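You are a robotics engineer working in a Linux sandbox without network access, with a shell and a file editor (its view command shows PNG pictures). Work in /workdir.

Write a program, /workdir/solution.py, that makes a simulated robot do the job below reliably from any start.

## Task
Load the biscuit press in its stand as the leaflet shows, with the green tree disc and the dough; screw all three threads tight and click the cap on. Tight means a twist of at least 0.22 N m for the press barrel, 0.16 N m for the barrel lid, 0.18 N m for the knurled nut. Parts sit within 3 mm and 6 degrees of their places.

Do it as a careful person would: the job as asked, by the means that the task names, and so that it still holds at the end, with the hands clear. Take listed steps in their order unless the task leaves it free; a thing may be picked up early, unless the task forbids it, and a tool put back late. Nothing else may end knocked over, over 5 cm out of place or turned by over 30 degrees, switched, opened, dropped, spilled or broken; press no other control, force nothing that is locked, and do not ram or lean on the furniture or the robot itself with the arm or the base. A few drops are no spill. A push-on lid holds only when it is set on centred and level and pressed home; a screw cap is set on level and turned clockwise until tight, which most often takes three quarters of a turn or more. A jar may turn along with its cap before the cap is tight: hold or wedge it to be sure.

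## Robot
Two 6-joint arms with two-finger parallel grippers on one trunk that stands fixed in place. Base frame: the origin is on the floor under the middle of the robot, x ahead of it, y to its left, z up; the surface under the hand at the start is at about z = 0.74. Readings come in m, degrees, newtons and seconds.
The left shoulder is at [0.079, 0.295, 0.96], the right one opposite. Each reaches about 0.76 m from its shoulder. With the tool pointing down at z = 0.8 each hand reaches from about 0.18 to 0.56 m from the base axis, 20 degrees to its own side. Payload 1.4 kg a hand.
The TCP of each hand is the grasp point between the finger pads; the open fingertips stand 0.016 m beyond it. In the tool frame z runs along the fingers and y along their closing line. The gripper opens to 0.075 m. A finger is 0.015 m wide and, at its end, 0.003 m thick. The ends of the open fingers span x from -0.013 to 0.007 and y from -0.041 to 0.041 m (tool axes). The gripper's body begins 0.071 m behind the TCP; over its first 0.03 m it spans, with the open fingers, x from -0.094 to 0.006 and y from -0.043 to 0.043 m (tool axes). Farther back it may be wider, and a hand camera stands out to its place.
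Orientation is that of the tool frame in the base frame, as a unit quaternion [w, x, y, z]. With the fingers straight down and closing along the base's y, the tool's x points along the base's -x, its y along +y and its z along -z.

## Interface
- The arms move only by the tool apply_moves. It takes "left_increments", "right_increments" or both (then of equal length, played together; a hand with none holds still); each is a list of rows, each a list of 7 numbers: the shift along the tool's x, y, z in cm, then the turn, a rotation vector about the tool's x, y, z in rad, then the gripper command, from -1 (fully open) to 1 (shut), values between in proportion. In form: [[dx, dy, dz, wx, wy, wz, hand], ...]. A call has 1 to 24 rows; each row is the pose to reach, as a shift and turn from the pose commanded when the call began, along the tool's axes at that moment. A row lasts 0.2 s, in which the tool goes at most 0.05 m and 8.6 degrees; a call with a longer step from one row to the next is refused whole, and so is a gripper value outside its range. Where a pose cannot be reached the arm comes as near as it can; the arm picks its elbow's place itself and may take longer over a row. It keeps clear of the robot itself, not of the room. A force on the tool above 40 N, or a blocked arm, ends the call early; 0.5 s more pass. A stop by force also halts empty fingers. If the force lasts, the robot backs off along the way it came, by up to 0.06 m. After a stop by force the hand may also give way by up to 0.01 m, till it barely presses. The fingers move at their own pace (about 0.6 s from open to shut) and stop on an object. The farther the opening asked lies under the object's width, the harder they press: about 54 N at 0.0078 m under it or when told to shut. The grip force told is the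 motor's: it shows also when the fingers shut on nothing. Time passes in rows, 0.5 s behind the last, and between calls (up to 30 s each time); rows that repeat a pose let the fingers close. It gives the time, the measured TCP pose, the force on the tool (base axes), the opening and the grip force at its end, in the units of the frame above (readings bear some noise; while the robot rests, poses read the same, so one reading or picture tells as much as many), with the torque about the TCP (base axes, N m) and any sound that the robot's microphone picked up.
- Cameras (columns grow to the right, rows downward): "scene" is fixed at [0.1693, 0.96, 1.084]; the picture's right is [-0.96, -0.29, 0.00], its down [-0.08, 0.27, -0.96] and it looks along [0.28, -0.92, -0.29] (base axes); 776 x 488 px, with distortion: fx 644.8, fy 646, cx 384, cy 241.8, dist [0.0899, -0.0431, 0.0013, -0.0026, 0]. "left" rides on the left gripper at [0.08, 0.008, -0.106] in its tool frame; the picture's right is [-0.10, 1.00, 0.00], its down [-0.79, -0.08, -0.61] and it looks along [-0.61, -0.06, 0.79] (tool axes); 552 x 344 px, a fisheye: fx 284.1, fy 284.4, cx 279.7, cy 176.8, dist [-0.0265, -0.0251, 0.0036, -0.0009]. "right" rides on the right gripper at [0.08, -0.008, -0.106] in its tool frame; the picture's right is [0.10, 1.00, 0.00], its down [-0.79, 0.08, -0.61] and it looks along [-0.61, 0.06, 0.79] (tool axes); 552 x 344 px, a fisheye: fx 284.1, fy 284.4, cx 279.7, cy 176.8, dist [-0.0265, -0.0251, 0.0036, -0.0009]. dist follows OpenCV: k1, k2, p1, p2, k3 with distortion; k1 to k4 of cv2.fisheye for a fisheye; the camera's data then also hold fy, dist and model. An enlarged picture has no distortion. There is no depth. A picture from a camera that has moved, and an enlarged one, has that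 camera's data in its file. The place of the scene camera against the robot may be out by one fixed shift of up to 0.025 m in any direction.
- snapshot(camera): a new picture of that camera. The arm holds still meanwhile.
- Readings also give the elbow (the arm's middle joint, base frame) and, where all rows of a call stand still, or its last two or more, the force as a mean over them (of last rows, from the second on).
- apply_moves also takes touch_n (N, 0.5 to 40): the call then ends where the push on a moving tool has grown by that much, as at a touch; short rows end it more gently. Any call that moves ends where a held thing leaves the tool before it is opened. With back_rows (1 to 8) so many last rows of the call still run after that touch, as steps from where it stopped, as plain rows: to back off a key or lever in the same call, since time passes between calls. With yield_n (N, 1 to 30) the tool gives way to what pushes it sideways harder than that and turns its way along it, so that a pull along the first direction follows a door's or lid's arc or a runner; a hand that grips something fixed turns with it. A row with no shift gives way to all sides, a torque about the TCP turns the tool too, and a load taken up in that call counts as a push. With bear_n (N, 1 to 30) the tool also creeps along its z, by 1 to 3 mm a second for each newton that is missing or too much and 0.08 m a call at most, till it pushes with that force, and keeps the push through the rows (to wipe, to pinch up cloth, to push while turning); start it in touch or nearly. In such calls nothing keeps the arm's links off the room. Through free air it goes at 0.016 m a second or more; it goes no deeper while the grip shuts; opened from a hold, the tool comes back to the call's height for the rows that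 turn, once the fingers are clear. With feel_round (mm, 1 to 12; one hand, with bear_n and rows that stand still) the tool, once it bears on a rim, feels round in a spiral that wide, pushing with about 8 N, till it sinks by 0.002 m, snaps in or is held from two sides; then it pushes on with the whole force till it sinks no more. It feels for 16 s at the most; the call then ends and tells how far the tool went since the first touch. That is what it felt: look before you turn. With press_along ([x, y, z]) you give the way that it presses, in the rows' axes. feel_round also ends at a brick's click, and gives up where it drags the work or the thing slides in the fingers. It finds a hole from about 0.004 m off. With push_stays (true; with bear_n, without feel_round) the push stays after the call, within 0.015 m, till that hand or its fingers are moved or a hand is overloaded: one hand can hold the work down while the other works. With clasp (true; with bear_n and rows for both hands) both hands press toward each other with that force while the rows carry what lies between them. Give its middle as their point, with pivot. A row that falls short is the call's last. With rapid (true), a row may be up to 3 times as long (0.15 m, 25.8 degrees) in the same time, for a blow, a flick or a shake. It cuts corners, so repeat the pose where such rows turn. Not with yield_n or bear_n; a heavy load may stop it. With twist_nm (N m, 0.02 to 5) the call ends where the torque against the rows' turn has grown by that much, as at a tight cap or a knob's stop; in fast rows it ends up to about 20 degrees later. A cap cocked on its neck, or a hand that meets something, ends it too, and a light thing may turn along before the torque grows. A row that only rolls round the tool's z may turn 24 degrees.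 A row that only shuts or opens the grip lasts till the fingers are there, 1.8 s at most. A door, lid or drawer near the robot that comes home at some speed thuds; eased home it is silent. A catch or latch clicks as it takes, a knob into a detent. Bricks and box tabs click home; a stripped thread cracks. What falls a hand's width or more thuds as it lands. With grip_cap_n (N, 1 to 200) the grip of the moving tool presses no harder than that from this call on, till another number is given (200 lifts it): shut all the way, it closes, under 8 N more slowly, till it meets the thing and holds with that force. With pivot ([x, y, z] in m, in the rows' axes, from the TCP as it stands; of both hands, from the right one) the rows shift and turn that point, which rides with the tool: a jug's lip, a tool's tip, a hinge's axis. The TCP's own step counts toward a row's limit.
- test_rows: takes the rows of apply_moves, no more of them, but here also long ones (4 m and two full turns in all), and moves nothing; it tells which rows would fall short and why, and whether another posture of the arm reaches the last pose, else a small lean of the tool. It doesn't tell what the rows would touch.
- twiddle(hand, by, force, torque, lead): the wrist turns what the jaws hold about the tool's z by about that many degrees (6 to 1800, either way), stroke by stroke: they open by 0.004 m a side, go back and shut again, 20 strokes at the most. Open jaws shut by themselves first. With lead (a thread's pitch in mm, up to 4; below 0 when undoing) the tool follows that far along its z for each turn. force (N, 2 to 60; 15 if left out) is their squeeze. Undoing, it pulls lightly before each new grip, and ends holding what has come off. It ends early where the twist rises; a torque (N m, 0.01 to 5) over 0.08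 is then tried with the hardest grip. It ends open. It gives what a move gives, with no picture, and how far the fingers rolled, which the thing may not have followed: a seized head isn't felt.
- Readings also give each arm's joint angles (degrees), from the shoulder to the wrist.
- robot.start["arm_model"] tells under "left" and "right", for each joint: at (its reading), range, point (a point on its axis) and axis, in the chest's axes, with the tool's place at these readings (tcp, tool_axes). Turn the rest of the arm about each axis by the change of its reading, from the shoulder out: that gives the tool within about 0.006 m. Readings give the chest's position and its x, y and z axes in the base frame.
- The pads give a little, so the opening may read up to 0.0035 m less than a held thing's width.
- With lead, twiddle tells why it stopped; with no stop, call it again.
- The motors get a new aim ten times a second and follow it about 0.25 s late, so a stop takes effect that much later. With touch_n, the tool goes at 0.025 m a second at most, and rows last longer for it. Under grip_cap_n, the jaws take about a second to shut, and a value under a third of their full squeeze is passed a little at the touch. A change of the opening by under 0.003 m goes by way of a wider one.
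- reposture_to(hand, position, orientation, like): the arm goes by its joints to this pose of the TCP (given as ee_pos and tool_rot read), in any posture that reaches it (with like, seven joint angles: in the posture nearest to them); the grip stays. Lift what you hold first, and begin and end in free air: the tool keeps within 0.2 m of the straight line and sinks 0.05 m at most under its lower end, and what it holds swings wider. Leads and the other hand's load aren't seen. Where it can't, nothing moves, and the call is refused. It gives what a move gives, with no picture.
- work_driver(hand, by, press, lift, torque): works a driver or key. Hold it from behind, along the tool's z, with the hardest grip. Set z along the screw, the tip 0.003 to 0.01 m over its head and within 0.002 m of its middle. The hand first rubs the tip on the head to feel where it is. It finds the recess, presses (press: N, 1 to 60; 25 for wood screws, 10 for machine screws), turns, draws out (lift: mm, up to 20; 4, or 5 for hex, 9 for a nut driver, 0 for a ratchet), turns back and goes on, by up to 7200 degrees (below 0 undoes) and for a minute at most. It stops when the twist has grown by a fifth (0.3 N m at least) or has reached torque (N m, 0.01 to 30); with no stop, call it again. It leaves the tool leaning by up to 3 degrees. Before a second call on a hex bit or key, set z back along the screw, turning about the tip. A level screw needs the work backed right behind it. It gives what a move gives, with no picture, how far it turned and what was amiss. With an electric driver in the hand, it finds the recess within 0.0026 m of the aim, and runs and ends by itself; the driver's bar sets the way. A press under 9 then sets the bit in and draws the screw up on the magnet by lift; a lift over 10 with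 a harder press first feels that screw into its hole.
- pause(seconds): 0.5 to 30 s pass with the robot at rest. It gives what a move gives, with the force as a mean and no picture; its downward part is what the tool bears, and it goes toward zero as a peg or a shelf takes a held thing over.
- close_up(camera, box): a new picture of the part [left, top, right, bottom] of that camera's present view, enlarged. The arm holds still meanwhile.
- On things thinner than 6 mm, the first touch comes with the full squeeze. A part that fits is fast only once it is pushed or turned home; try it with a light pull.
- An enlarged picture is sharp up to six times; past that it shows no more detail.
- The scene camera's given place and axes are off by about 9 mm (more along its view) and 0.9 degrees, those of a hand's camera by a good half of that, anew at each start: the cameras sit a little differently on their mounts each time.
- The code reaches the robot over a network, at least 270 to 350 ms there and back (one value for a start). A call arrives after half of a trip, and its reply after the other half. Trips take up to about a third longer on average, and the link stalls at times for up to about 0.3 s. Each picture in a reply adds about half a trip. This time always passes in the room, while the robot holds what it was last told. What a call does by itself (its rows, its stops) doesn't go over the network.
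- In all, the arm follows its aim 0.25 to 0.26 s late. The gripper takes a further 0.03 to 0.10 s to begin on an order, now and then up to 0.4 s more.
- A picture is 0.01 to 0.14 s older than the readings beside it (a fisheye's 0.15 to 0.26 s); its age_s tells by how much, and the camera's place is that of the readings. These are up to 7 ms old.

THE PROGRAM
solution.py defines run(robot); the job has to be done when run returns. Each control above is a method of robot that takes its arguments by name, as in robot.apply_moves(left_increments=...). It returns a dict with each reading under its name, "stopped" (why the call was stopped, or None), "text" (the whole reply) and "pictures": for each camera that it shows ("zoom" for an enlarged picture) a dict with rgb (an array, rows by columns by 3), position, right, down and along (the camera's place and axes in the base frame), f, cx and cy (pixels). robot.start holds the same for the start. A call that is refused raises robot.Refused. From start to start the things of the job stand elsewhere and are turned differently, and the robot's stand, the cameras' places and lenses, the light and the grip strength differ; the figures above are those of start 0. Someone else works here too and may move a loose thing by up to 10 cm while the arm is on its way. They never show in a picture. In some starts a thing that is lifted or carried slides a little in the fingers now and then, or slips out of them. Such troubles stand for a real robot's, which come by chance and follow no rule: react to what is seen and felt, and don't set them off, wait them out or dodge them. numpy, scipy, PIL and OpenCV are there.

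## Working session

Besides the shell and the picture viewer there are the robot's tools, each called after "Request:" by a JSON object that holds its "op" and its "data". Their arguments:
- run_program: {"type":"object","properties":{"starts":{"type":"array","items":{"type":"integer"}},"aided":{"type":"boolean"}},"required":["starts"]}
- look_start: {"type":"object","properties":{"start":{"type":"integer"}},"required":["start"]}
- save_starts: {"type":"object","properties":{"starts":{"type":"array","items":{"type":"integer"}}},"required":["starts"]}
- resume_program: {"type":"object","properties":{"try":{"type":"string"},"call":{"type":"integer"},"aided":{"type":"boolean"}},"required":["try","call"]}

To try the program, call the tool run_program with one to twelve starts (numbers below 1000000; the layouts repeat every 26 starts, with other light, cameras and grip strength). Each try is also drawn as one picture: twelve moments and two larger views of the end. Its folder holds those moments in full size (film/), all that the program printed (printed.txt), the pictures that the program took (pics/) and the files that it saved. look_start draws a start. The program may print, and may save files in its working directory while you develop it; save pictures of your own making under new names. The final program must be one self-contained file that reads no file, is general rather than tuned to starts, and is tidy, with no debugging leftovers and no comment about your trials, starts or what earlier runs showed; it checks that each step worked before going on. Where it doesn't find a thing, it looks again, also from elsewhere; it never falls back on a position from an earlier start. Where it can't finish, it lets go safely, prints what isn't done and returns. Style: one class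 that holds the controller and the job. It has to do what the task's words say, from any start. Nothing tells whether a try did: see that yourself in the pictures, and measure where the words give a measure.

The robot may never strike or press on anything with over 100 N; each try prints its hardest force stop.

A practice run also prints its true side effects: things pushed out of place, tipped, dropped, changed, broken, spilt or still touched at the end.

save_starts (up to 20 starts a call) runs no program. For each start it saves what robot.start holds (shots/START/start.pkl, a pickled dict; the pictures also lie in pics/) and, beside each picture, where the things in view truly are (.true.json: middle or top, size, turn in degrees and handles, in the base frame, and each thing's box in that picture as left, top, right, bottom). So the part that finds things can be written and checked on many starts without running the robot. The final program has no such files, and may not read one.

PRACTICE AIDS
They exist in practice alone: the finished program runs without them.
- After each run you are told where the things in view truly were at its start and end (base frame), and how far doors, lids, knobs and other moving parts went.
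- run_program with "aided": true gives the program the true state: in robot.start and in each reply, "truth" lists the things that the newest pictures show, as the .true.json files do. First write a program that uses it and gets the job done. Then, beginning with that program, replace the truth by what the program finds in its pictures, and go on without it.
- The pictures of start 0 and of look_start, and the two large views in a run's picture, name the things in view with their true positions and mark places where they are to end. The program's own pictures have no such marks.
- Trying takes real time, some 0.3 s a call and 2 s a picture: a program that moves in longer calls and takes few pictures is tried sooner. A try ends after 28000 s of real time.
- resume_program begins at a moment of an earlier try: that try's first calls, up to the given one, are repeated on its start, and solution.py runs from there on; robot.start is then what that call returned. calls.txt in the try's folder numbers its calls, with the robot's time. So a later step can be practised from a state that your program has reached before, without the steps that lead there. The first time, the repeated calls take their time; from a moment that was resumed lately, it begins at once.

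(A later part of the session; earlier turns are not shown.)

Request:
{"op": "run_program", "data": {"starts": [402,428,446,472,388,385,389,387,403,404,405,406], "aided": true}}

```text
start 402: the program ran to its end; ended at 1904 s after 836 calls; force stops 0; side effects: none; picture: runs/058_start402/film.png
truly, at the start (base frame, m): filling stand middle [0.527, 0.046, 0.752], turned 35.0 degrees; disc ring middle [0.242, 0.108, 0.749], turned -139.0 degrees; tree disc middle [0.338, 0.245, 0.76], turned -38.0 degrees; chilled dough roll middle [0.36, -0.042, 0.772], turned 122.0 degrees; press plunger middle [0.519, -0.13, 0.807], turned 11.0 degrees; finger bar middle [0.754, -0.304, 0.744], turned 64.0 degrees; press barrel middle [0.5, 0.213, 0.785], turned -54.0 degrees; barrel lid middle [0.529, -0.243, 0.757], turned 101.0 degrees; knurled nut middle [0.685, -0.214, 0.746], turned 110.0 degrees; push cap middle [0.406, -0.152, 0.753], turned -76.0 degrees; heart disc middle [0.4, 0.197, 0.76], turned -38.0 degrees; disc rest middle [0.338, 0.245, 0.749], turned -38.0 degrees; star disc middle [0.277, 0.294, 0.76], turned -38.0 degrees; dough coaster middle [0.159, 0.194, 0.743], turned -45.0 degrees; biscuit press leaflet middle [0.644, 0.32, 0.873], turned -48.0 degrees
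truly, at the end (base frame, m): filling stand middle [0.527, 0.046, 0.752], turned 35.0 degrees; disc ring middle [0.527, 0.046, 0.763], turned 153.0 degrees; chilled dough roll middle [0.528, 0.049, 0.795], turned 102.0 degrees; press plunger middle [0.527, 0.047, 0.895], turned 15.0 degrees; finger bar middle [0.527, 0.046, 0.863], turned 122.0 degrees; press barrel middle [0.527, 0.046, 0.808], turned 96.0 degrees; barrel lid middle [0.527, 0.046, 0.861], turned -58.0 degrees; knurled nut middle [0.527, 0.046, 0.873], turned 111.0 degrees; push cap middle [0.527, 0.047, 0.964], turned -51.0 degrees; star disc middle [0.277, 0.294, 0.76], turned -38.0 degrees; disc rest middle [0.338, 0.245, 0.749], turned -38.0 degrees; heart disc middle [0.4, 0.197, 0.76], turned -38.0 degrees; dough coaster middle [0.159, 0.194, 0.743], turned -45.0 degrees; biscuit press leaflet middle [0.644, 0.32, 0.873], turned -48.0 degrees
calls 836 pics 198 real 2268 in calls 1919

start 428: the program ran to its end; ended at 1558 s after 715 calls; force stops 0; side effects: none; picture: runs/058_start428/film.png
truly, at the start (base frame, m): filling stand middle [0.527, 0.046, 0.752], turned 35.0 degrees; disc ring middle [0.242, 0.108, 0.749], turned -139.0 degrees; tree disc middle [0.338, 0.245, 0.76], turned -38.0 degrees; chilled dough roll middle [0.36, -0.042, 0.772], turned 122.0 degrees; press plunger middle [0.519, -0.13, 0.807], turned 11.0 degrees; finger bar middle [0.754, -0.304, 0.744], turned 64.0 degrees; press barrel middle [0.5, 0.213, 0.785], turned -54.0 degrees; barrel lid middle [0.529, -0.243, 0.757], turned 101.0 degrees; knurled nut middle [0.685, -0.214, 0.746], turned 110.0 degrees; push cap middle [0.406, -0.152, 0.753], turned -76.0 degrees; heart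 disc middle [0.4, 0.197, 0.76], turned -38.0 degrees; disc rest middle [0.338, 0.245, 0.749], turned -38.0 degrees; star disc middle [0.277, 0.294, 0.76], turned -38.0 degrees; dough coaster middle [0.159, 0.194, 0.743], turned -45.0 degrees; biscuit press leaflet middle [0.644, 0.32, 0.873], turned -48.0 degrees
truly, at the end (base frame, m): filling stand middle [0.527, 0.047, 0.752], turned 35.0 degrees; disc ring middle [0.527, 0.047, 0.763], turned 152.0 degrees; chilled dough roll middle [0.528, 0.045, 0.795], turned 116.0 degrees; press plunger middle [0.527, 0.047, 0.895], turned 25.0 degrees; finger bar middle [0.527, 0.047, 0.863], turned -57.0 degrees; press barrel middle [0.527, 0.047, 0.808], turned 96.0 degrees; barrel lid middle [0.527, 0.047, 0.861], turned -55.0 degrees; knurled nut middle [0.527, 0.047, 0.873], turned 118.0 degrees; push cap middle [0.527, 0.047, 0.964], turned -49.0 degrees; star disc middle [0.277, 0.294, 0.76], turned -38.0 degrees; disc rest middle [0.338, 0.245, 0.749], turned -38.0 degrees; heart disc middle [0.4, 0.197, 0.76], turned -38.0 degrees; dough coaster middle [0.159, 0.194, 0.743], turned -45.0 degrees; biscuit press leaflet middle [0.644, 0.32, 0.873], turned -48.0 degrees
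calls 715 pics 173 real 2045 in calls 1724

start 446: the program ran to its end; ended at 1632 s after 756 calls; force stops 0; side effects: none; picture: runs/058_start446/film.png
truly, at the start (base frame, m): filling stand middle [0.499, 0.074, 0.752], turned 48.0 degrees; disc ring middle [0.251, -0.029, 0.749], turned 4.0 degrees; tree disc middle [0.281, 0.238, 0.76], turned -32.0 degrees; chilled dough roll middle [0.272, 0.086, 0.772], turned -119.0 degrees; press plunger middle [0.473, -0.075, 0.807], turned 147.0 degrees; finger bar middle [0.596, -0.271, 0.744], turned 131.0 degrees; press barrel middle [0.502, 0.24, 0.785], turned -72.0 degrees; barrel lid middle [0.595, -0.111, 0.757], turned -161.0 degrees; knurled nut middle [0.693, -0.012, 0.746], turned -111.0 degrees; push cap middle [0.755, -0.137, 0.753], turned -9.0 degrees; heart disc middle [0.347, 0.196, 0.76], turned -32.0 degrees; disc rest middle [0.281, 0.238, 0.749], turned -32.0 degrees; star disc middle [0.216, 0.28, 0.76], turned -32.0 degrees; dough coaster middle [0.159, 0.194, 0.743], turned -45.0 degrees; biscuit press leaflet middle [0.762, 0.231, 0.873], turned -42.0 degrees
truly, at the end (base frame, m): filling stand middle [0.499, 0.075, 0.752], turned 47.0 degrees; disc ring middle [0.499, 0.075, 0.763], turned -76.0 degrees; tree disc middle [0.498, 0.076, 0.76], turned -102.0 degrees; chilled dough roll middle [0.499, 0.073, 0.795], turned -154.0 degrees; press plunger middle [0.5, 0.075, 0.895], turned 163.0 degrees; finger bar middle [0.5, 0.075, 0.863], turned 137.0 degrees; press barrel middle [0.499, 0.075, 0.808], turned 70.0 degrees; barrel lid middle [0.499, 0.075, 0.861], turned 44.0 degrees; knurled nut middle [0.499, 0.075, 0.873], turned -104.0 degrees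; push cap middle [0.5, 0.075, 0.964], turned 17.0 degrees; star disc middle [0.215, 0.28, 0.76], turned -32.0 degrees; disc rest middle [0.281, 0.238, 0.749], turned -32.0 degrees; heart disc middle [0.347, 0.196, 0.76], turned -32.0 degrees; dough coaster middle [0.159, 0.194, 0.743], turned -45.0 degrees
calls 756 pics 190 real 2117 in calls 1732

start 472: the program ran to its end; ended at 1687 s after 744 calls; force stops 0; side effects: none; picture: runs/058_start472/film.png
truly, at the start (base frame, m): filling stand middle [0.499, 0.074, 0.752], turned 48.0 degrees; disc ring middle [0.251, -0.029, 0.749], turned 4.0 degrees; tree disc middle [0.281, 0.238, 0.76], turned -32.0 degrees; chilled dough roll middle [0.272, 0.086, 0.772], turned -119.0 degrees; press plunger middle [0.473, -0.075, 0.807], turned 147.0 degrees; finger bar middle [0.596, -0.271, 0.744], turned 131.0 degrees; press barrel middle [0.502, 0.24, 0.785], turned -72.0 degrees; barrel lid middle [0.595, -0.111, 0.757], turned -161.0 degrees; knurled nut middle [0.693, -0.012, 0.746], turned -111.0 degrees; push cap middle [0.755, -0.137, 0.753], turned -9.0 degrees; heart disc middle [0.347, 0.196, 0.76], turned -32.0 degrees; disc rest middle [0.281, 0.238, 0.749], turned -32.0 degrees; star disc middle [0.216, 0.28, 0.76], turned -32.0 degrees; dough coaster middle [0.159, 0.194, 0.743], turned -45.0 degrees
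truly, at the end (base frame, m): filling stand middle [0.499, 0.075, 0.752], turned 47.0 degrees; disc ring middle [0.499, 0.075, 0.763], turned -75.0 degrees; tree disc middle [0.501, 0.076, 0.76], turned -106.0 degrees; chilled dough roll middle [0.5, 0.073, 0.795], turned -154.0 degrees; press plunger middle [0.499, 0.075, 0.895], turned 156.0 degrees; finger bar middle [0.499, 0.075, 0.863], turned 135.0 degrees; press barrel middle [0.499, 0.075, 0.808], turned 71.0 degrees; barrel lid middle [0.499, 0.075, 0.861], turned 35.0 degrees; knurled nut middle [0.499, 0.075, 0.873], turned -96.0 degrees; push cap middle [0.499, 0.075, 0.964], turned 28.0 degrees; star disc middle [0.215, 0.28, 0.76], turned -32.0 degrees; disc rest middle [0.281, 0.238, 0.749], turned -32.0 degrees; heart disc middle [0.347, 0.196, 0.76], turned -32.0 degrees; dough coaster middle [0.159, 0.194, 0.743], turned -45.0 degrees
calls 744 pics 174 real 2112 in calls 1763

start 388: the program ran to its end; ended at 1893 s after 855 calls; force stops 0; side effects: none; picture: runs/058_start388/film.png
truly, at the start (base frame, m): filling stand middle [0.634, 0.028, 0.752], turned 34.0 degrees; disc ring middle [0.431, -0.069, 0.749], turned 37.0 degrees; tree disc middle [0.659, 0.283, 0.76], turned -110.0 degrees; chilled dough roll middle [0.531, 0.445, 0.772], turned 172.0 degrees; press plunger middle [0.463, 0.125, 0.807], turned -102.0 degrees; finger bar middle [0.672, -0.389, 0.744], turned -39.0 degrees; press barrel middle [0.392, 0.225, 0.785], turned 14.0 degrees; barrel lid middle [0.376, -0.171, 0.757], turned 10.0 degrees; knurled nut middle [0.452, -0.203, 0.746], turned 63.0 degrees; push cap middle [0.385, -0.29, 0.753], turned 115.0 degrees; dough coaster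 middle [0.45, 0.375, 0.743], turned -90.0 degrees
truly, at the end (base frame, m): filling stand middle [0.634, 0.028, 0.752], turned 34.0 degrees; disc ring middle [0.634, 0.028, 0.763], turned 32.0 degrees; chilled dough roll middle [0.635, 0.029, 0.795], turned 129.0 degrees; press plunger middle [0.634, 0.028, 0.895], turned -106.0 degrees; finger bar middle [0.634, 0.028, 0.863], turned 132.0 degrees; press barrel middle [0.634, 0.028, 0.808], turned 144.0 degrees; barrel lid middle [0.634, 0.028, 0.861], turned -139.0 degrees; knurled nut middle [0.634, 0.028, 0.873], turned 70.0 degrees; push cap middle [0.634, 0.028, 0.964], turned 150.0 degrees; dough coaster middle [0.45, 0.375, 0.743], turned -90.0 degrees
calls 855 pics 193 real 2236 in calls 1989

start 385: the program ran to its end; ended at 1701 s after 749 calls; force stops 0; side effects: none; picture: runs/058_start385/film.png
truly, at the start (base frame, m): filling stand middle [0.6, -0.064, 0.752], turned -97.0 degrees; disc ring middle [0.343, 0.071, 0.749], turned 178.0 degrees; tree disc middle [0.501, 0.171, 0.76], turned -94.0 degrees; chilled dough roll middle [0.656, 0.157, 0.772], turned 101.0 degrees; press plunger middle [0.323, -0.109, 0.807], turned 69.0 degrees; finger bar middle [0.518, -0.356, 0.744], turned 7.0 degrees; press barrel middle [0.362, 0.372, 0.785], turned 113.0 degrees; barrel lid middle [0.472, -0.009, 0.757], turned 4.0 degrees; knurled nut middle [0.352, -0.448, 0.746], turned 9.0 degrees; push cap middle [0.626, -0.343, 0.753], turned 124.0 degrees; dough coaster middle [0.4, 0.275, 0.743], turned -90.0 degrees; heart disc middle [0.495, 0.093, 0.76], turned -94.0 degrees; disc rest middle [0.501, 0.171, 0.749], turned -94.0 degrees; star disc middle [0.506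, 0.249, 0.76], turned -94.0 degrees
truly, at the end (base frame, m): filling stand middle [0.6, -0.064, 0.752], turned -98.0 degrees; disc ring middle [0.6, -0.064, 0.763], turned 140.0 degrees; tree disc middle [0.599, -0.063, 0.76], turned -130.0 degrees; chilled dough roll middle [0.602, -0.063, 0.795], turned 163.0 degrees; press plunger middle [0.6, -0.064, 0.895], turned 88.0 degrees; finger bar middle [0.6, -0.063, 0.863], turned -12.0 degrees; press barrel middle [0.6, -0.064, 0.808], turned -174.0 degrees; barrel lid middle [0.6, -0.064, 0.861], turned 161.0 degrees; knurled nut middle [0.6, -0.064, 0.873], turned 64.0 degrees; push cap middle [0.6, -0.064, 0.964], turned 146.0 degrees; dough coaster middle [0.4, 0.275, 0.743], turned -90.0 degrees; star disc middle [0.506, 0.249, 0.76], turned -94.0 degrees; disc rest middle [0.501, 0.171, 0.749], turned -94.0 degrees
calls 749 pics 175 real 2052 in calls 1807

start 389: the program ran to its end; ended at 1584 s after 695 calls; force stops 0; side effects: none; picture: runs/058_start389/film.png
truly, at the start (base frame, m): filling stand middle [0.543, 0.035, 0.752], turned -133.0 degrees; disc ring middle [0.375, 0.113, 0.749], turned -58.0 degrees; tree disc middle [0.598, 0.315, 0.76], turned -73.0 degrees; chilled dough roll middle [0.386, 0.261, 0.772], turned -76.0 degrees; press plunger middle [0.29, -0.238, 0.807], turned -110.0 degrees; finger bar middle [0.548, -0.229, 0.744], turned 16.0 degrees; press barrel middle [0.3, 0.239, 0.785], turned 60.0 degrees; barrel lid middle [0.332, -0.041, 0.757], turned -116.0 degrees; knurled nut middle [0.507, -0.311, 0.746], turned -149.0 degrees; push cap middle [0.381, -0.125, 0.753], turned 96.0 degrees; dough coaster middle [0.35, 0.425, 0.743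], turned -90.0 degrees; heart disc middle [0.621, 0.241, 0.76], turned -73.0 degrees; disc rest middle [0.598, 0.315, 0.749], turned -73.0 degrees; star disc middle [0.575, 0.39, 0.76], turned -73.0 degrees
truly, at the end (base frame, m): filling stand middle [0.543, 0.036, 0.752], turned -133.0 degrees; disc ring middle [0.543, 0.036, 0.763], turned -75.0 degrees; tree disc middle [0.543, 0.035, 0.76], turned -77.0 degrees; chilled dough roll middle [0.543, 0.036, 0.795], turned -98.0 degrees; press plunger middle [0.543, 0.035, 0.895], turned -63.0 degrees; finger bar middle [0.543, 0.036, 0.863], turned 135.0 degrees; press barrel middle [0.543, 0.036, 0.808], turned -167.0 degrees; barrel lid middle [0.543, 0.036, 0.861], turned 77.0 degrees; knurled nut middle [0.543, 0.036, 0.873], turned -127.0 degrees; push cap middle [0.543, 0.035, 0.964], turned 123.0 degrees; dough coaster middle [0.35, 0.425, 0.743], turned -90.0 degrees; star disc middle [0.575, 0.39, 0.76], turned -73.0 degrees; disc rest middle [0.598, 0.315, 0.749], turned -73.0 degrees
calls 695 pics 172 real 2044 in calls 1727

start 387: the program ran to its end; ended at 1595 s after 716 calls; force stops 0; side effects: none; picture: runs/058_start387/film.png
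truly, at the start (base frame, m): filling stand middle [0.387, 0.12, 0.752], turned 7.0 degrees; disc ring middle [0.22, 0.244, 0.749], turned -165.0 degrees; tree disc middle [0.41, 0.347, 0.76], turned -101.0 degrees; chilled dough roll middle [0.316, 0.297, 0.758], turned 39.0 degrees; press plunger middle [0.468, -0.233, 0.807], turned -20.0 degrees; finger bar middle [0.388, -0.061, 0.744], turned 70.0 degrees; press barrel middle [0.316, 0.237, 0.785], turned 2.0 degrees; barrel lid middle [0.257, 0.051, 0.757], turned -92.0 degrees; knurled nut middle [0.587, -0.227, 0.746], turned -133.0 degrees; push cap middle [0.228, -0.088, 0.753], turned 142.0 degrees; heart disc middle [0.395, 0.271, 0.76], turned -101.0 degrees; disc rest middle [0.41, 0.347, 0.749], turned -101.0 degrees; star disc middle [0.425, 0.424, 0.76], turned -101.0 degrees; dough coaster middle [0.258, 0.38, 0.743], turned -113.0 degrees; biscuit press leaflet middle [0.66, 0.213, 0.873], turned -99.0 degrees
truly, at the end (base frame, m): filling stand middle [0.387, 0.12, 0.752], turned 6.0 degrees; disc ring middle [0.387, 0.12, 0.763], turned -116.0 degrees; chilled dough roll middle [0.385, 0.119, 0.795], turned -73.0 degrees; press plunger middle [0.387, 0.12, 0.895], turned 23.0 degrees; finger bar middle [0.387, 0.12, 0.863], turned 95.0 degrees; press barrel middle [0.387, 0.12, 0.808], turned 154.0 degrees; barrel lid middle [0.387, 0.12, 0.861], turned 33.0 degrees; knurled nut middle [0.387, 0.12, 0.873], turned -86.0 degrees; push cap middle [0.387, 0.12, 0.964], turned -102.0 degrees; dough coaster middle [0.258, 0.38, 0.743], turned -113.0 degrees; heart disc middle [0.395, 0.271, 0.76], turned -101.0 degrees; star disc middle [0.425, 0.424, 0.76], turned -101.0 degrees; disc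 rest middle [0.41, 0.347, 0.749], turned -101.0 degrees; biscuit press leaflet middle [0.66, 0.213, 0.873], turned -99.0 degrees
calls 716 pics 173 real 2019 in calls 1719

start 403: the program ran to its end; ended at 1479 s after 709 calls; force stops 0; side effects: none; picture: runs/058_start403/film.png
truly, at the start (base frame, m): filling stand middle [0.426, 0.029, 0.752], turned -6.0 degrees; disc ring middle [0.584, 0.007, 0.749], turned -159.0 degrees; tree disc middle [0.475, 0.257, 0.76], turned -99.0 degrees; chilled dough roll middle [0.276, 0.268, 0.772], turned -7.0 degrees; press plunger middle [0.648, -0.122, 0.807], turned -86.0 degrees; finger bar middle [0.454, -0.299, 0.744], turned 175.0 degrees; press barrel middle [0.577, 0.272, 0.785], turned 103.0 degrees; barrel lid middle [0.314, 0.187, 0.757], turned -139.0 degrees; knurled nut middle [0.398, -0.177, 0.746], turned -139.0 degrees; push cap middle [0.622, -0.207, 0.753], turned -147.0 degrees; heart disc middle [0.462, 0.18, 0.76], turned -99.0 degrees; disc rest middle [0.475, 0.257, 0.749], turned -99.0 degrees; star disc middle [0.487, 0.333, 0.76], turned -99.0 degrees; dough coaster middle [0.35, 0.425, 0.743], turned -90.0 degrees
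truly, at the end (base frame, m): filling stand middle [0.426, 0.031, 0.752], turned -8.0 degrees; disc ring middle [0.426, 0.031, 0.763], turned -130.0 degrees; chilled dough roll middle [0.427, 0.031, 0.795], turned -37.0 degrees; press plunger middle [0.426, 0.031, 0.895], turned -64.0 degrees; finger bar middle [0.427, 0.031, 0.863], turned -97.0 degrees; press barrel middle [0.426, 0.031, 0.808], turned -128.0 degrees; barrel lid middle [0.426, 0.031, 0.861], turned 23.0 degrees; knurled nut middle [0.426, 0.031, 0.873], turned -114.0 degrees; push cap middle [0.426, 0.031, 0.964], turned -118.0 degrees; dough coaster middle [0.35, 0.425, 0.743], turned -90.0 degrees; star disc middle [0.487, 0.333, 0.76], turned -99.0 degrees; disc rest middle [0.475, 0.256, 0.749], turned -99.0 degrees; heart disc middle [0.462, 0.18, 0.76], turned -99.0 degrees
calls 709 pics 178 real 1969 in calls 1632

start 404: the program ran to its end; ended at 1500 s after 666 calls; force stops 0; side effects: none; picture: runs/058_start404/film.png
truly, at the start (base frame, m): filling stand middle [0.423, 0.158, 0.752], turned 80.0 degrees; disc ring middle [0.503, 0.326, 0.749], turned 36.0 degrees; tree disc middle [0.72, 0.36, 0.76], turned -93.0 degrees; chilled dough roll middle [0.362, 0.535, 0.772], turned -143.0 degrees; press plunger middle [0.453, -0.046, 0.807], turned -81.0 degrees; finger bar middle [0.486, -0.232, 0.744], turned -175.0 degrees; press barrel middle [0.653, 0.169, 0.785], turned -143.0 degrees; barrel lid middle [0.554, 0.19, 0.757], turned -159.0 degrees; knurled nut middle [0.368, -0.099, 0.746], turned 75.0 degrees; push cap middle [0.546, -0.037, 0.753], turned 178.0 degrees; dough coaster middle [0.45, 0.475, 0.743], turned -90.0 degrees
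truly, at the end (base frame, m): filling stand middle [0.423, 0.159, 0.752], turned 80.0 degrees; disc ring middle [0.423, 0.159, 0.763], turned 17.0 degrees; tree disc middle [0.422, 0.158, 0.76], turned -146.0 degrees; chilled dough roll middle [0.423, 0.157, 0.795], turned 155.0 degrees; press plunger middle [0.423, 0.159, 0.895], turned -62.0 degrees; finger bar middle [0.423, 0.158, 0.863], turned 171.0 degrees; press barrel middle [0.423, 0.159, 0.808], turned 11.0 degrees; barrel lid middle [0.423, 0.159, 0.861], turned 38.0 degrees; knurled nut middle [0.423, 0.159, 0.873], turned 88.0 degrees; push cap middle [0.423, 0.159, 0.964], turned -159.0 degrees; dough coaster middle [0.45, 0.475, 0.743], turned -90.0 degrees
calls 666 pics 163 real 1909 in calls 1641

start 405: the program ran to its end; ended at 1441 s after 694 calls; force stops 0; side effects: none; picture: runs/058_start405/film.png
truly, at the start (base frame, m): filling stand middle [0.324, 0.039, 0.752], turned -10.0 degrees; disc ring middle [0.301, 0.241, 0.749], turned 159.0 degrees; tree disc middle [0.436, 0.314, 0.76], turned -107.0 degrees; chilled dough roll middle [0.383, 0.52, 0.772], turned -127.0 degrees; press plunger middle [0.517, -0.25, 0.807], turned 65.0 degrees; finger bar middle [0.493, -0.023, 0.744], turned -77.0 degrees; press barrel middle [0.575, 0.094, 0.785], turned 89.0 degrees; barrel lid middle [0.336, -0.13, 0.757], turned -34.0 degrees; knurled nut middle [0.216, -0.178, 0.746], turned 122.0 degrees; push cap middle [0.459, -0.135, 0.753], turned 41.0 degrees; heart disc middle [0.413, 0.239, 0.76], turned -107.0 degrees; disc rest middle [0.436, 0.314, 0.749], turned -107.0 degrees; dough coaster middle [0.3, 0.425, 0.743], turned -90.0 degrees; star disc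 middle [0.458, 0.388, 0.76], turned -107.0 degrees
truly, at the end (base frame, m): filling stand middle [0.324, 0.039, 0.752], turned -10.0 degrees; disc ring middle [0.324, 0.039, 0.763], turned 110.0 degrees; tree disc middle [0.323, 0.039, 0.76], turned 174.0 degrees; chilled dough roll middle [0.324, 0.04, 0.795], turned 159.0 degrees; press plunger middle [0.324, 0.04, 0.895], turned 111.0 degrees; finger bar middle [0.324, 0.04, 0.863], turned -99.0 degrees; press barrel middle [0.324, 0.039, 0.808], turned -81.0 degrees; barrel lid middle [0.324, 0.039, 0.861], turned 134.0 degrees; knurled nut middle [0.324, 0.039, 0.873], turned 174.0 degrees; push cap middle [0.324, 0.04, 0.964], turned 69.0 degrees; dough coaster middle [0.3, 0.425, 0.743], turned -90.0 degrees; star disc middle [0.458, 0.388, 0.76], turned -107.0 degrees; heart disc middle [0.413, 0.239, 0.76], turned -107.0 degrees; disc rest middle [0.436, 0.314, 0.749], turned -107.0 degrees
calls 694 pics 160 real 1833 in calls 1588

start 406: the program ran to its end; ended at 1397 s after 668 calls; force stops 0; side effects: none; picture: runs/058_start406/film.png
truly, at the start (base frame, m): filling stand middle [0.4, 0.029, 0.752], turned 47.0 degrees; disc ring middle [0.277, 0.241, 0.749], turned -178.0 degrees; tree disc middle [0.508, 0.319, 0.76], turned -90.0 degrees; chilled dough roll middle [0.387, 0.514, 0.772], turned -31.0 degrees; press plunger middle [0.596, 0.135, 0.807], turned 140.0 degrees; finger bar middle [0.603, 0.057, 0.744], turned 173.0 degrees; press barrel middle [0.399, 0.221, 0.785], turned -138.0 degrees; barrel lid middle [0.358, -0.134, 0.757], turned 65.0 degrees; knurled nut middle [0.472, -0.269, 0.746], turned 114.0 degrees; push cap middle [0.562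, -0.273, 0.753], turned 79.0 degrees; heart disc middle [0.508, 0.241, 0.76], turned -90.0 degrees; dough coaster middle [0.35, 0.425, 0.743], turned -90.0 degrees; disc rest middle [0.508, 0.319, 0.749], turned -90.0 degrees; star disc middle [0.508, 0.397, 0.76], turned -90.0 degrees
truly, at the end (base frame, m): filling stand middle [0.4, 0.029, 0.752], turned 46.0 degrees; disc ring middle [0.4, 0.03, 0.763], turned 164.0 degrees; tree disc middle [0.4, 0.029, 0.76], turned -108.0 degrees; chilled dough roll middle [0.399, 0.029, 0.795], turned -108.0 degrees; press plunger middle [0.4, 0.03, 0.895], turned 116.0 degrees; finger bar middle [0.401, 0.029, 0.863], turned 137.0 degrees; press barrel middle [0.4, 0.03, 0.808], turned 15.0 degrees; barrel lid middle [0.4, 0.03, 0.861], turned -110.0 degrees; knurled nut middle [0.4, 0.03, 0.873], turned 142.0 degrees; push cap middle [0.4, 0.03, 0.964], turned 116.0 degrees; dough coaster middle [0.35, 0.425, 0.743], turned -90.0 degrees; star disc middle [0.508, 0.397, 0.76], turned -90.0 degrees; disc rest middle [0.508, 0.319, 0.749], turned -90.0 degrees; heart disc middle [0.508, 0.241, 0.76], turned -90.0 degrees
calls 668 pics 157 real 1724 in calls 1510
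```

```bash
cd /workdir; ls; grep -H "Not done\|Trying again\|XX" runs/058*/log.txt; cat build.sh; wc -l src/*.py
```

```text
__pycache__
arms.pkl
bad.pkl
body.pkl
build.sh
c1.py
c10.py
c11.py
c12.py
c13.py
c14.py
c15.py
c16.py
c17.py
c18.py
c19.py
c2.py
c20.py
c21.py
c22.py
c23.py
c24.py
c25.py
c26.py
c27.py
c28.py
c29.py
c3.py
c30.py
c31.py
c32.py
c33.py
c34.py
c35.py
c36.py
c37.py
c38.py
c38b.py
c39.py
c4.py
c40.py
c41.py
c42.py
c43.py
c44.py
c45.py
c46.py
c47.py
c48.py
c49.py
c5.py
c50.py
c51.py
c52.py
c53.py
c54.py
c55.py
c56.py
c57.py
c58.py
c59.py
c6.py
c60.py
c61.py
c62.py
c63.py
c64.py
c6b.py
c7.py
c70.py
c71.py
c72.py
c73.py
c74.py
c75.py
c76.py
c77.py
c8.py
c80.py
c81.py
c82.py
c83.py
c9.py
cal1.pkl
e1.py
e2.py
e3.py
e4.py
e5.py
e6.py
e7.py
e8.py
e9.py
ed.py
exp.py
flaws.pkl
full.py
kin.py
layouts.pkl
lg
low.py
lq
lx
lz
mont.py
mounts.pkl
off.py
old
p.py
pics
q.py
runs
shapes.py
shots
shw.py
smoke.py
solution.py
src
start0
v
vis.py
runs/058_start385/log.txt:Trying again: the ring is not where it was.
runs/058_start385/log.txt:Trying again: the dough slipped out of the fingers.
runs/058_start385/log.txt:XX skew -0.6 [-98.0, -173.0, 162.0, -7.0, 9.0]
runs/058_start385/log.txt:XX skew 0.3 [-98.0, -173.0, 162.0, -8.0, 130.0]
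runs/058_start385/log.txt:XX grip wrong 1 s5.4 s4.6 s3.6 s3.2
runs/058_start385/log.txt:XX skew 4.2 [-98.0, -174.0, 161.0, -12.0, 64.0]
runs/058_start387/log.txt:XX skew -0.7 [6.0, 155.0, 34.0, 96.0, -133.0]
runs/058_start387/log.txt:XX skew 0.3 [6.0, 156.0, 34.0, 97.0, -24.0]
runs/058_start387/log.txt:XX skew 1.4 [6.0, 154.0, 33.0, 95.0, -86.0]
runs/058_start388/log.txt:XX skew -0.0 [34.0, 144.0, -139.0, 124.0, 63.0]
runs/058_start388/log.txt:XX skew -2.2 [34.0, 144.0, -139.0, 125.0, 157.0]
runs/058_start388/log.txt:XX grip wrong 1 s2.6 s1.1 s1.9
runs/058_start388/log.txt:XX regrip missed nut 0.0359 pad 134.0
runs/058_start388/log.txt:XX skew -8.1 [34.0, 143.0, -140.0, 132.0, 69.0]
runs/058_start388/log.txt:Not done: the bar is clamped askew.
runs/058_start389/log.txt:XX skew 0.1 [-133.0, -166.0, 77.0, 137.0, -149.0]
runs/058_start389/log.txt:XX skew 0.9 [-133.0, -166.0, 77.0, 136.0, -17.0]
runs/058_start389/log.txt:XX skew 2.3 [-133.0, -167.0, 76.0, 134.0, -128.0]
runs/058_start402/log.txt:Trying again: the dough slipped out of the fingers.
runs/058_start402/log.txt:XX skew 0.4 [35.0, 98.0, -57.0, 124.0, 110.0]
runs/058_start402/log.txt:XX regrip missed nut 0.0207 pad 143.4
runs/058_start402/log.txt:XX skew 56.7 [35.0, 98.0, -57.0, 68.0, -149.0]
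runs/058_start402/log.txt:Trying again: the bar is not where it was.
runs/058_start402/log.txt:XX skew 56.2 [35.0, 98.0, -57.0, 68.0, -149.0]
runs/058_start402/log.txt:XX skew -0.5 [35.0, 98.0, -56.0, 126.0, -148.0]
runs/058_start402/log.txt:XX skew 3.1 [35.0, 96.0, -58.0, 122.0, 110.0]
runs/058_start403/log.txt:Trying again: the ring is not where it was.
runs/058_start403/log.txt:XX skew 0.0 [-8.0, -127.0, 24.0, -98.0, -139.0]
runs/058_start403/log.txt:XX skew -1.6 [-8.0, -127.0, 24.0, -96.0, -14.0]
runs/058_start403/log.txt:XX grip wrong 1
runs/058_start403/log.txt:XX regrip missed nut 0.0363 pad 135.0
runs/058_start403/log.txt:XX skew -0.7 [-8.0, -128.0, 23.0, -97.0, -114.0]
runs/058_start404/log.txt:XX skew -0.6 [80.0, 12.0, 38.0, 171.0, 75.0]
runs/058_start404/log.txt:XX skew -1.4 [80.0, 12.0, 38.0, 172.0, 150.0]
runs/058_start404/log.txt:XX skew -0.9 [80.0, 11.0, 38.0, 171.0, 88.0]
runs/058_start404/log.txt:Trying again: the cap slipped out of the fingers.
runs/058_start405/log.txt:XX skew 0.1 [-10.0, -82.0, 133.0, -100.0, 122.0]
runs/058_start405/log.txt:XX skew -1.0 [-10.0, -82.0, 133.0, -99.0, -124.0]
runs/058_start405/log.txt:XX skew 0.7 [-10.0, -83.0, 132.0, -101.0, 172.0]
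runs/058_start406/log.txt:XX skew 0.1 [47.0, 16.0, -109.0, 136.0, 114.0]
runs/058_start406/log.txt:XX skew 2.2 [47.0, 15.0, -109.0, 134.0, -112.0]
runs/058_start406/log.txt:XX skew -0.8 [47.0, 15.0, -109.0, 138.0, -112.0]
runs/058_start406/log.txt:XX grip wrong 1 s1.8
runs/058_start406/log.txt:XX regrip missed nut 0.0362 pad 134.2
runs/058_start406/log.txt:XX skew -0.0 [46.0, 15.0, -110.0, 136.0, 142.0]
runs/058_start428/log.txt:XX skew 0.0 [35.0, 98.0, -54.0, -55.0, 110.0]
runs/058_start428/log.txt:XX skew -0.3 [35.0, 98.0, -53.0, -55.0, -176.0]
runs/058_start428/log.txt:XX skew 1.8 [35.0, 96.0, -55.0, -57.0, 118.0]
runs/058_start446/log.txt:XX skew 0.1 [47.0, 70.0, 44.0, 136.0, -111.0]
runs/058_start446/log.txt:XX skew 1.5 [47.0, 70.0, 44.0, 135.0, -45.0]
runs/058_start446/log.txt:XX skew -0.8 [47.0, 70.0, 44.0, 138.0, -45.0]
runs/058_start446/log.txt:XX skew -0.7 [47.0, 69.0, 43.0, 137.0, -104.0]
runs/058_start472/log.txt:XX skew 0.4 [47.0, 72.0, 36.0, 137.0, -111.0]
runs/058_start472/log.txt:XX skew 2.1 [47.0, 72.0, 36.0, 135.0, -1.0]
runs/058_start472/log.txt:XX skew -0.6 [47.0, 72.0, 36.0, 138.0, -1.0]
runs/058_start472/log.txt:XX grip wrong 1
runs/058_start472/log.txt:XX regrip missed nut 0.0368 pad 134.0
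runs/058_start472/log.txt:XX skew 2.2 [47.0, 71.0, 35.0, 134.0, -96.0]
#!/bin/sh
# build.sh        -> dev build (src/[a-z]_*.py + src/dev.py + exp.py);  build.sh final -> final program
cd /workdir
if [ "$1" = final ]; then cat src/[a-z]_*.py > solution.py; else cat src/[a-z]_*.py src/dev.py ${1:-exp.py} > solution.py; fi
python3 -m py_compile solution.py
   255 src/a_geometry.py
   127 src/b_shapes.py
   180 src/c_edges.py
   153 src/d_colours.py
   111 src/dev.py
   208 src/e_state.py
   101 src/f_seeing.py
   162 src/g_finding.py
   149 src/h_moving.py
   254 src/i_handling.py
   410 src/j_job.py
  2110 total
```

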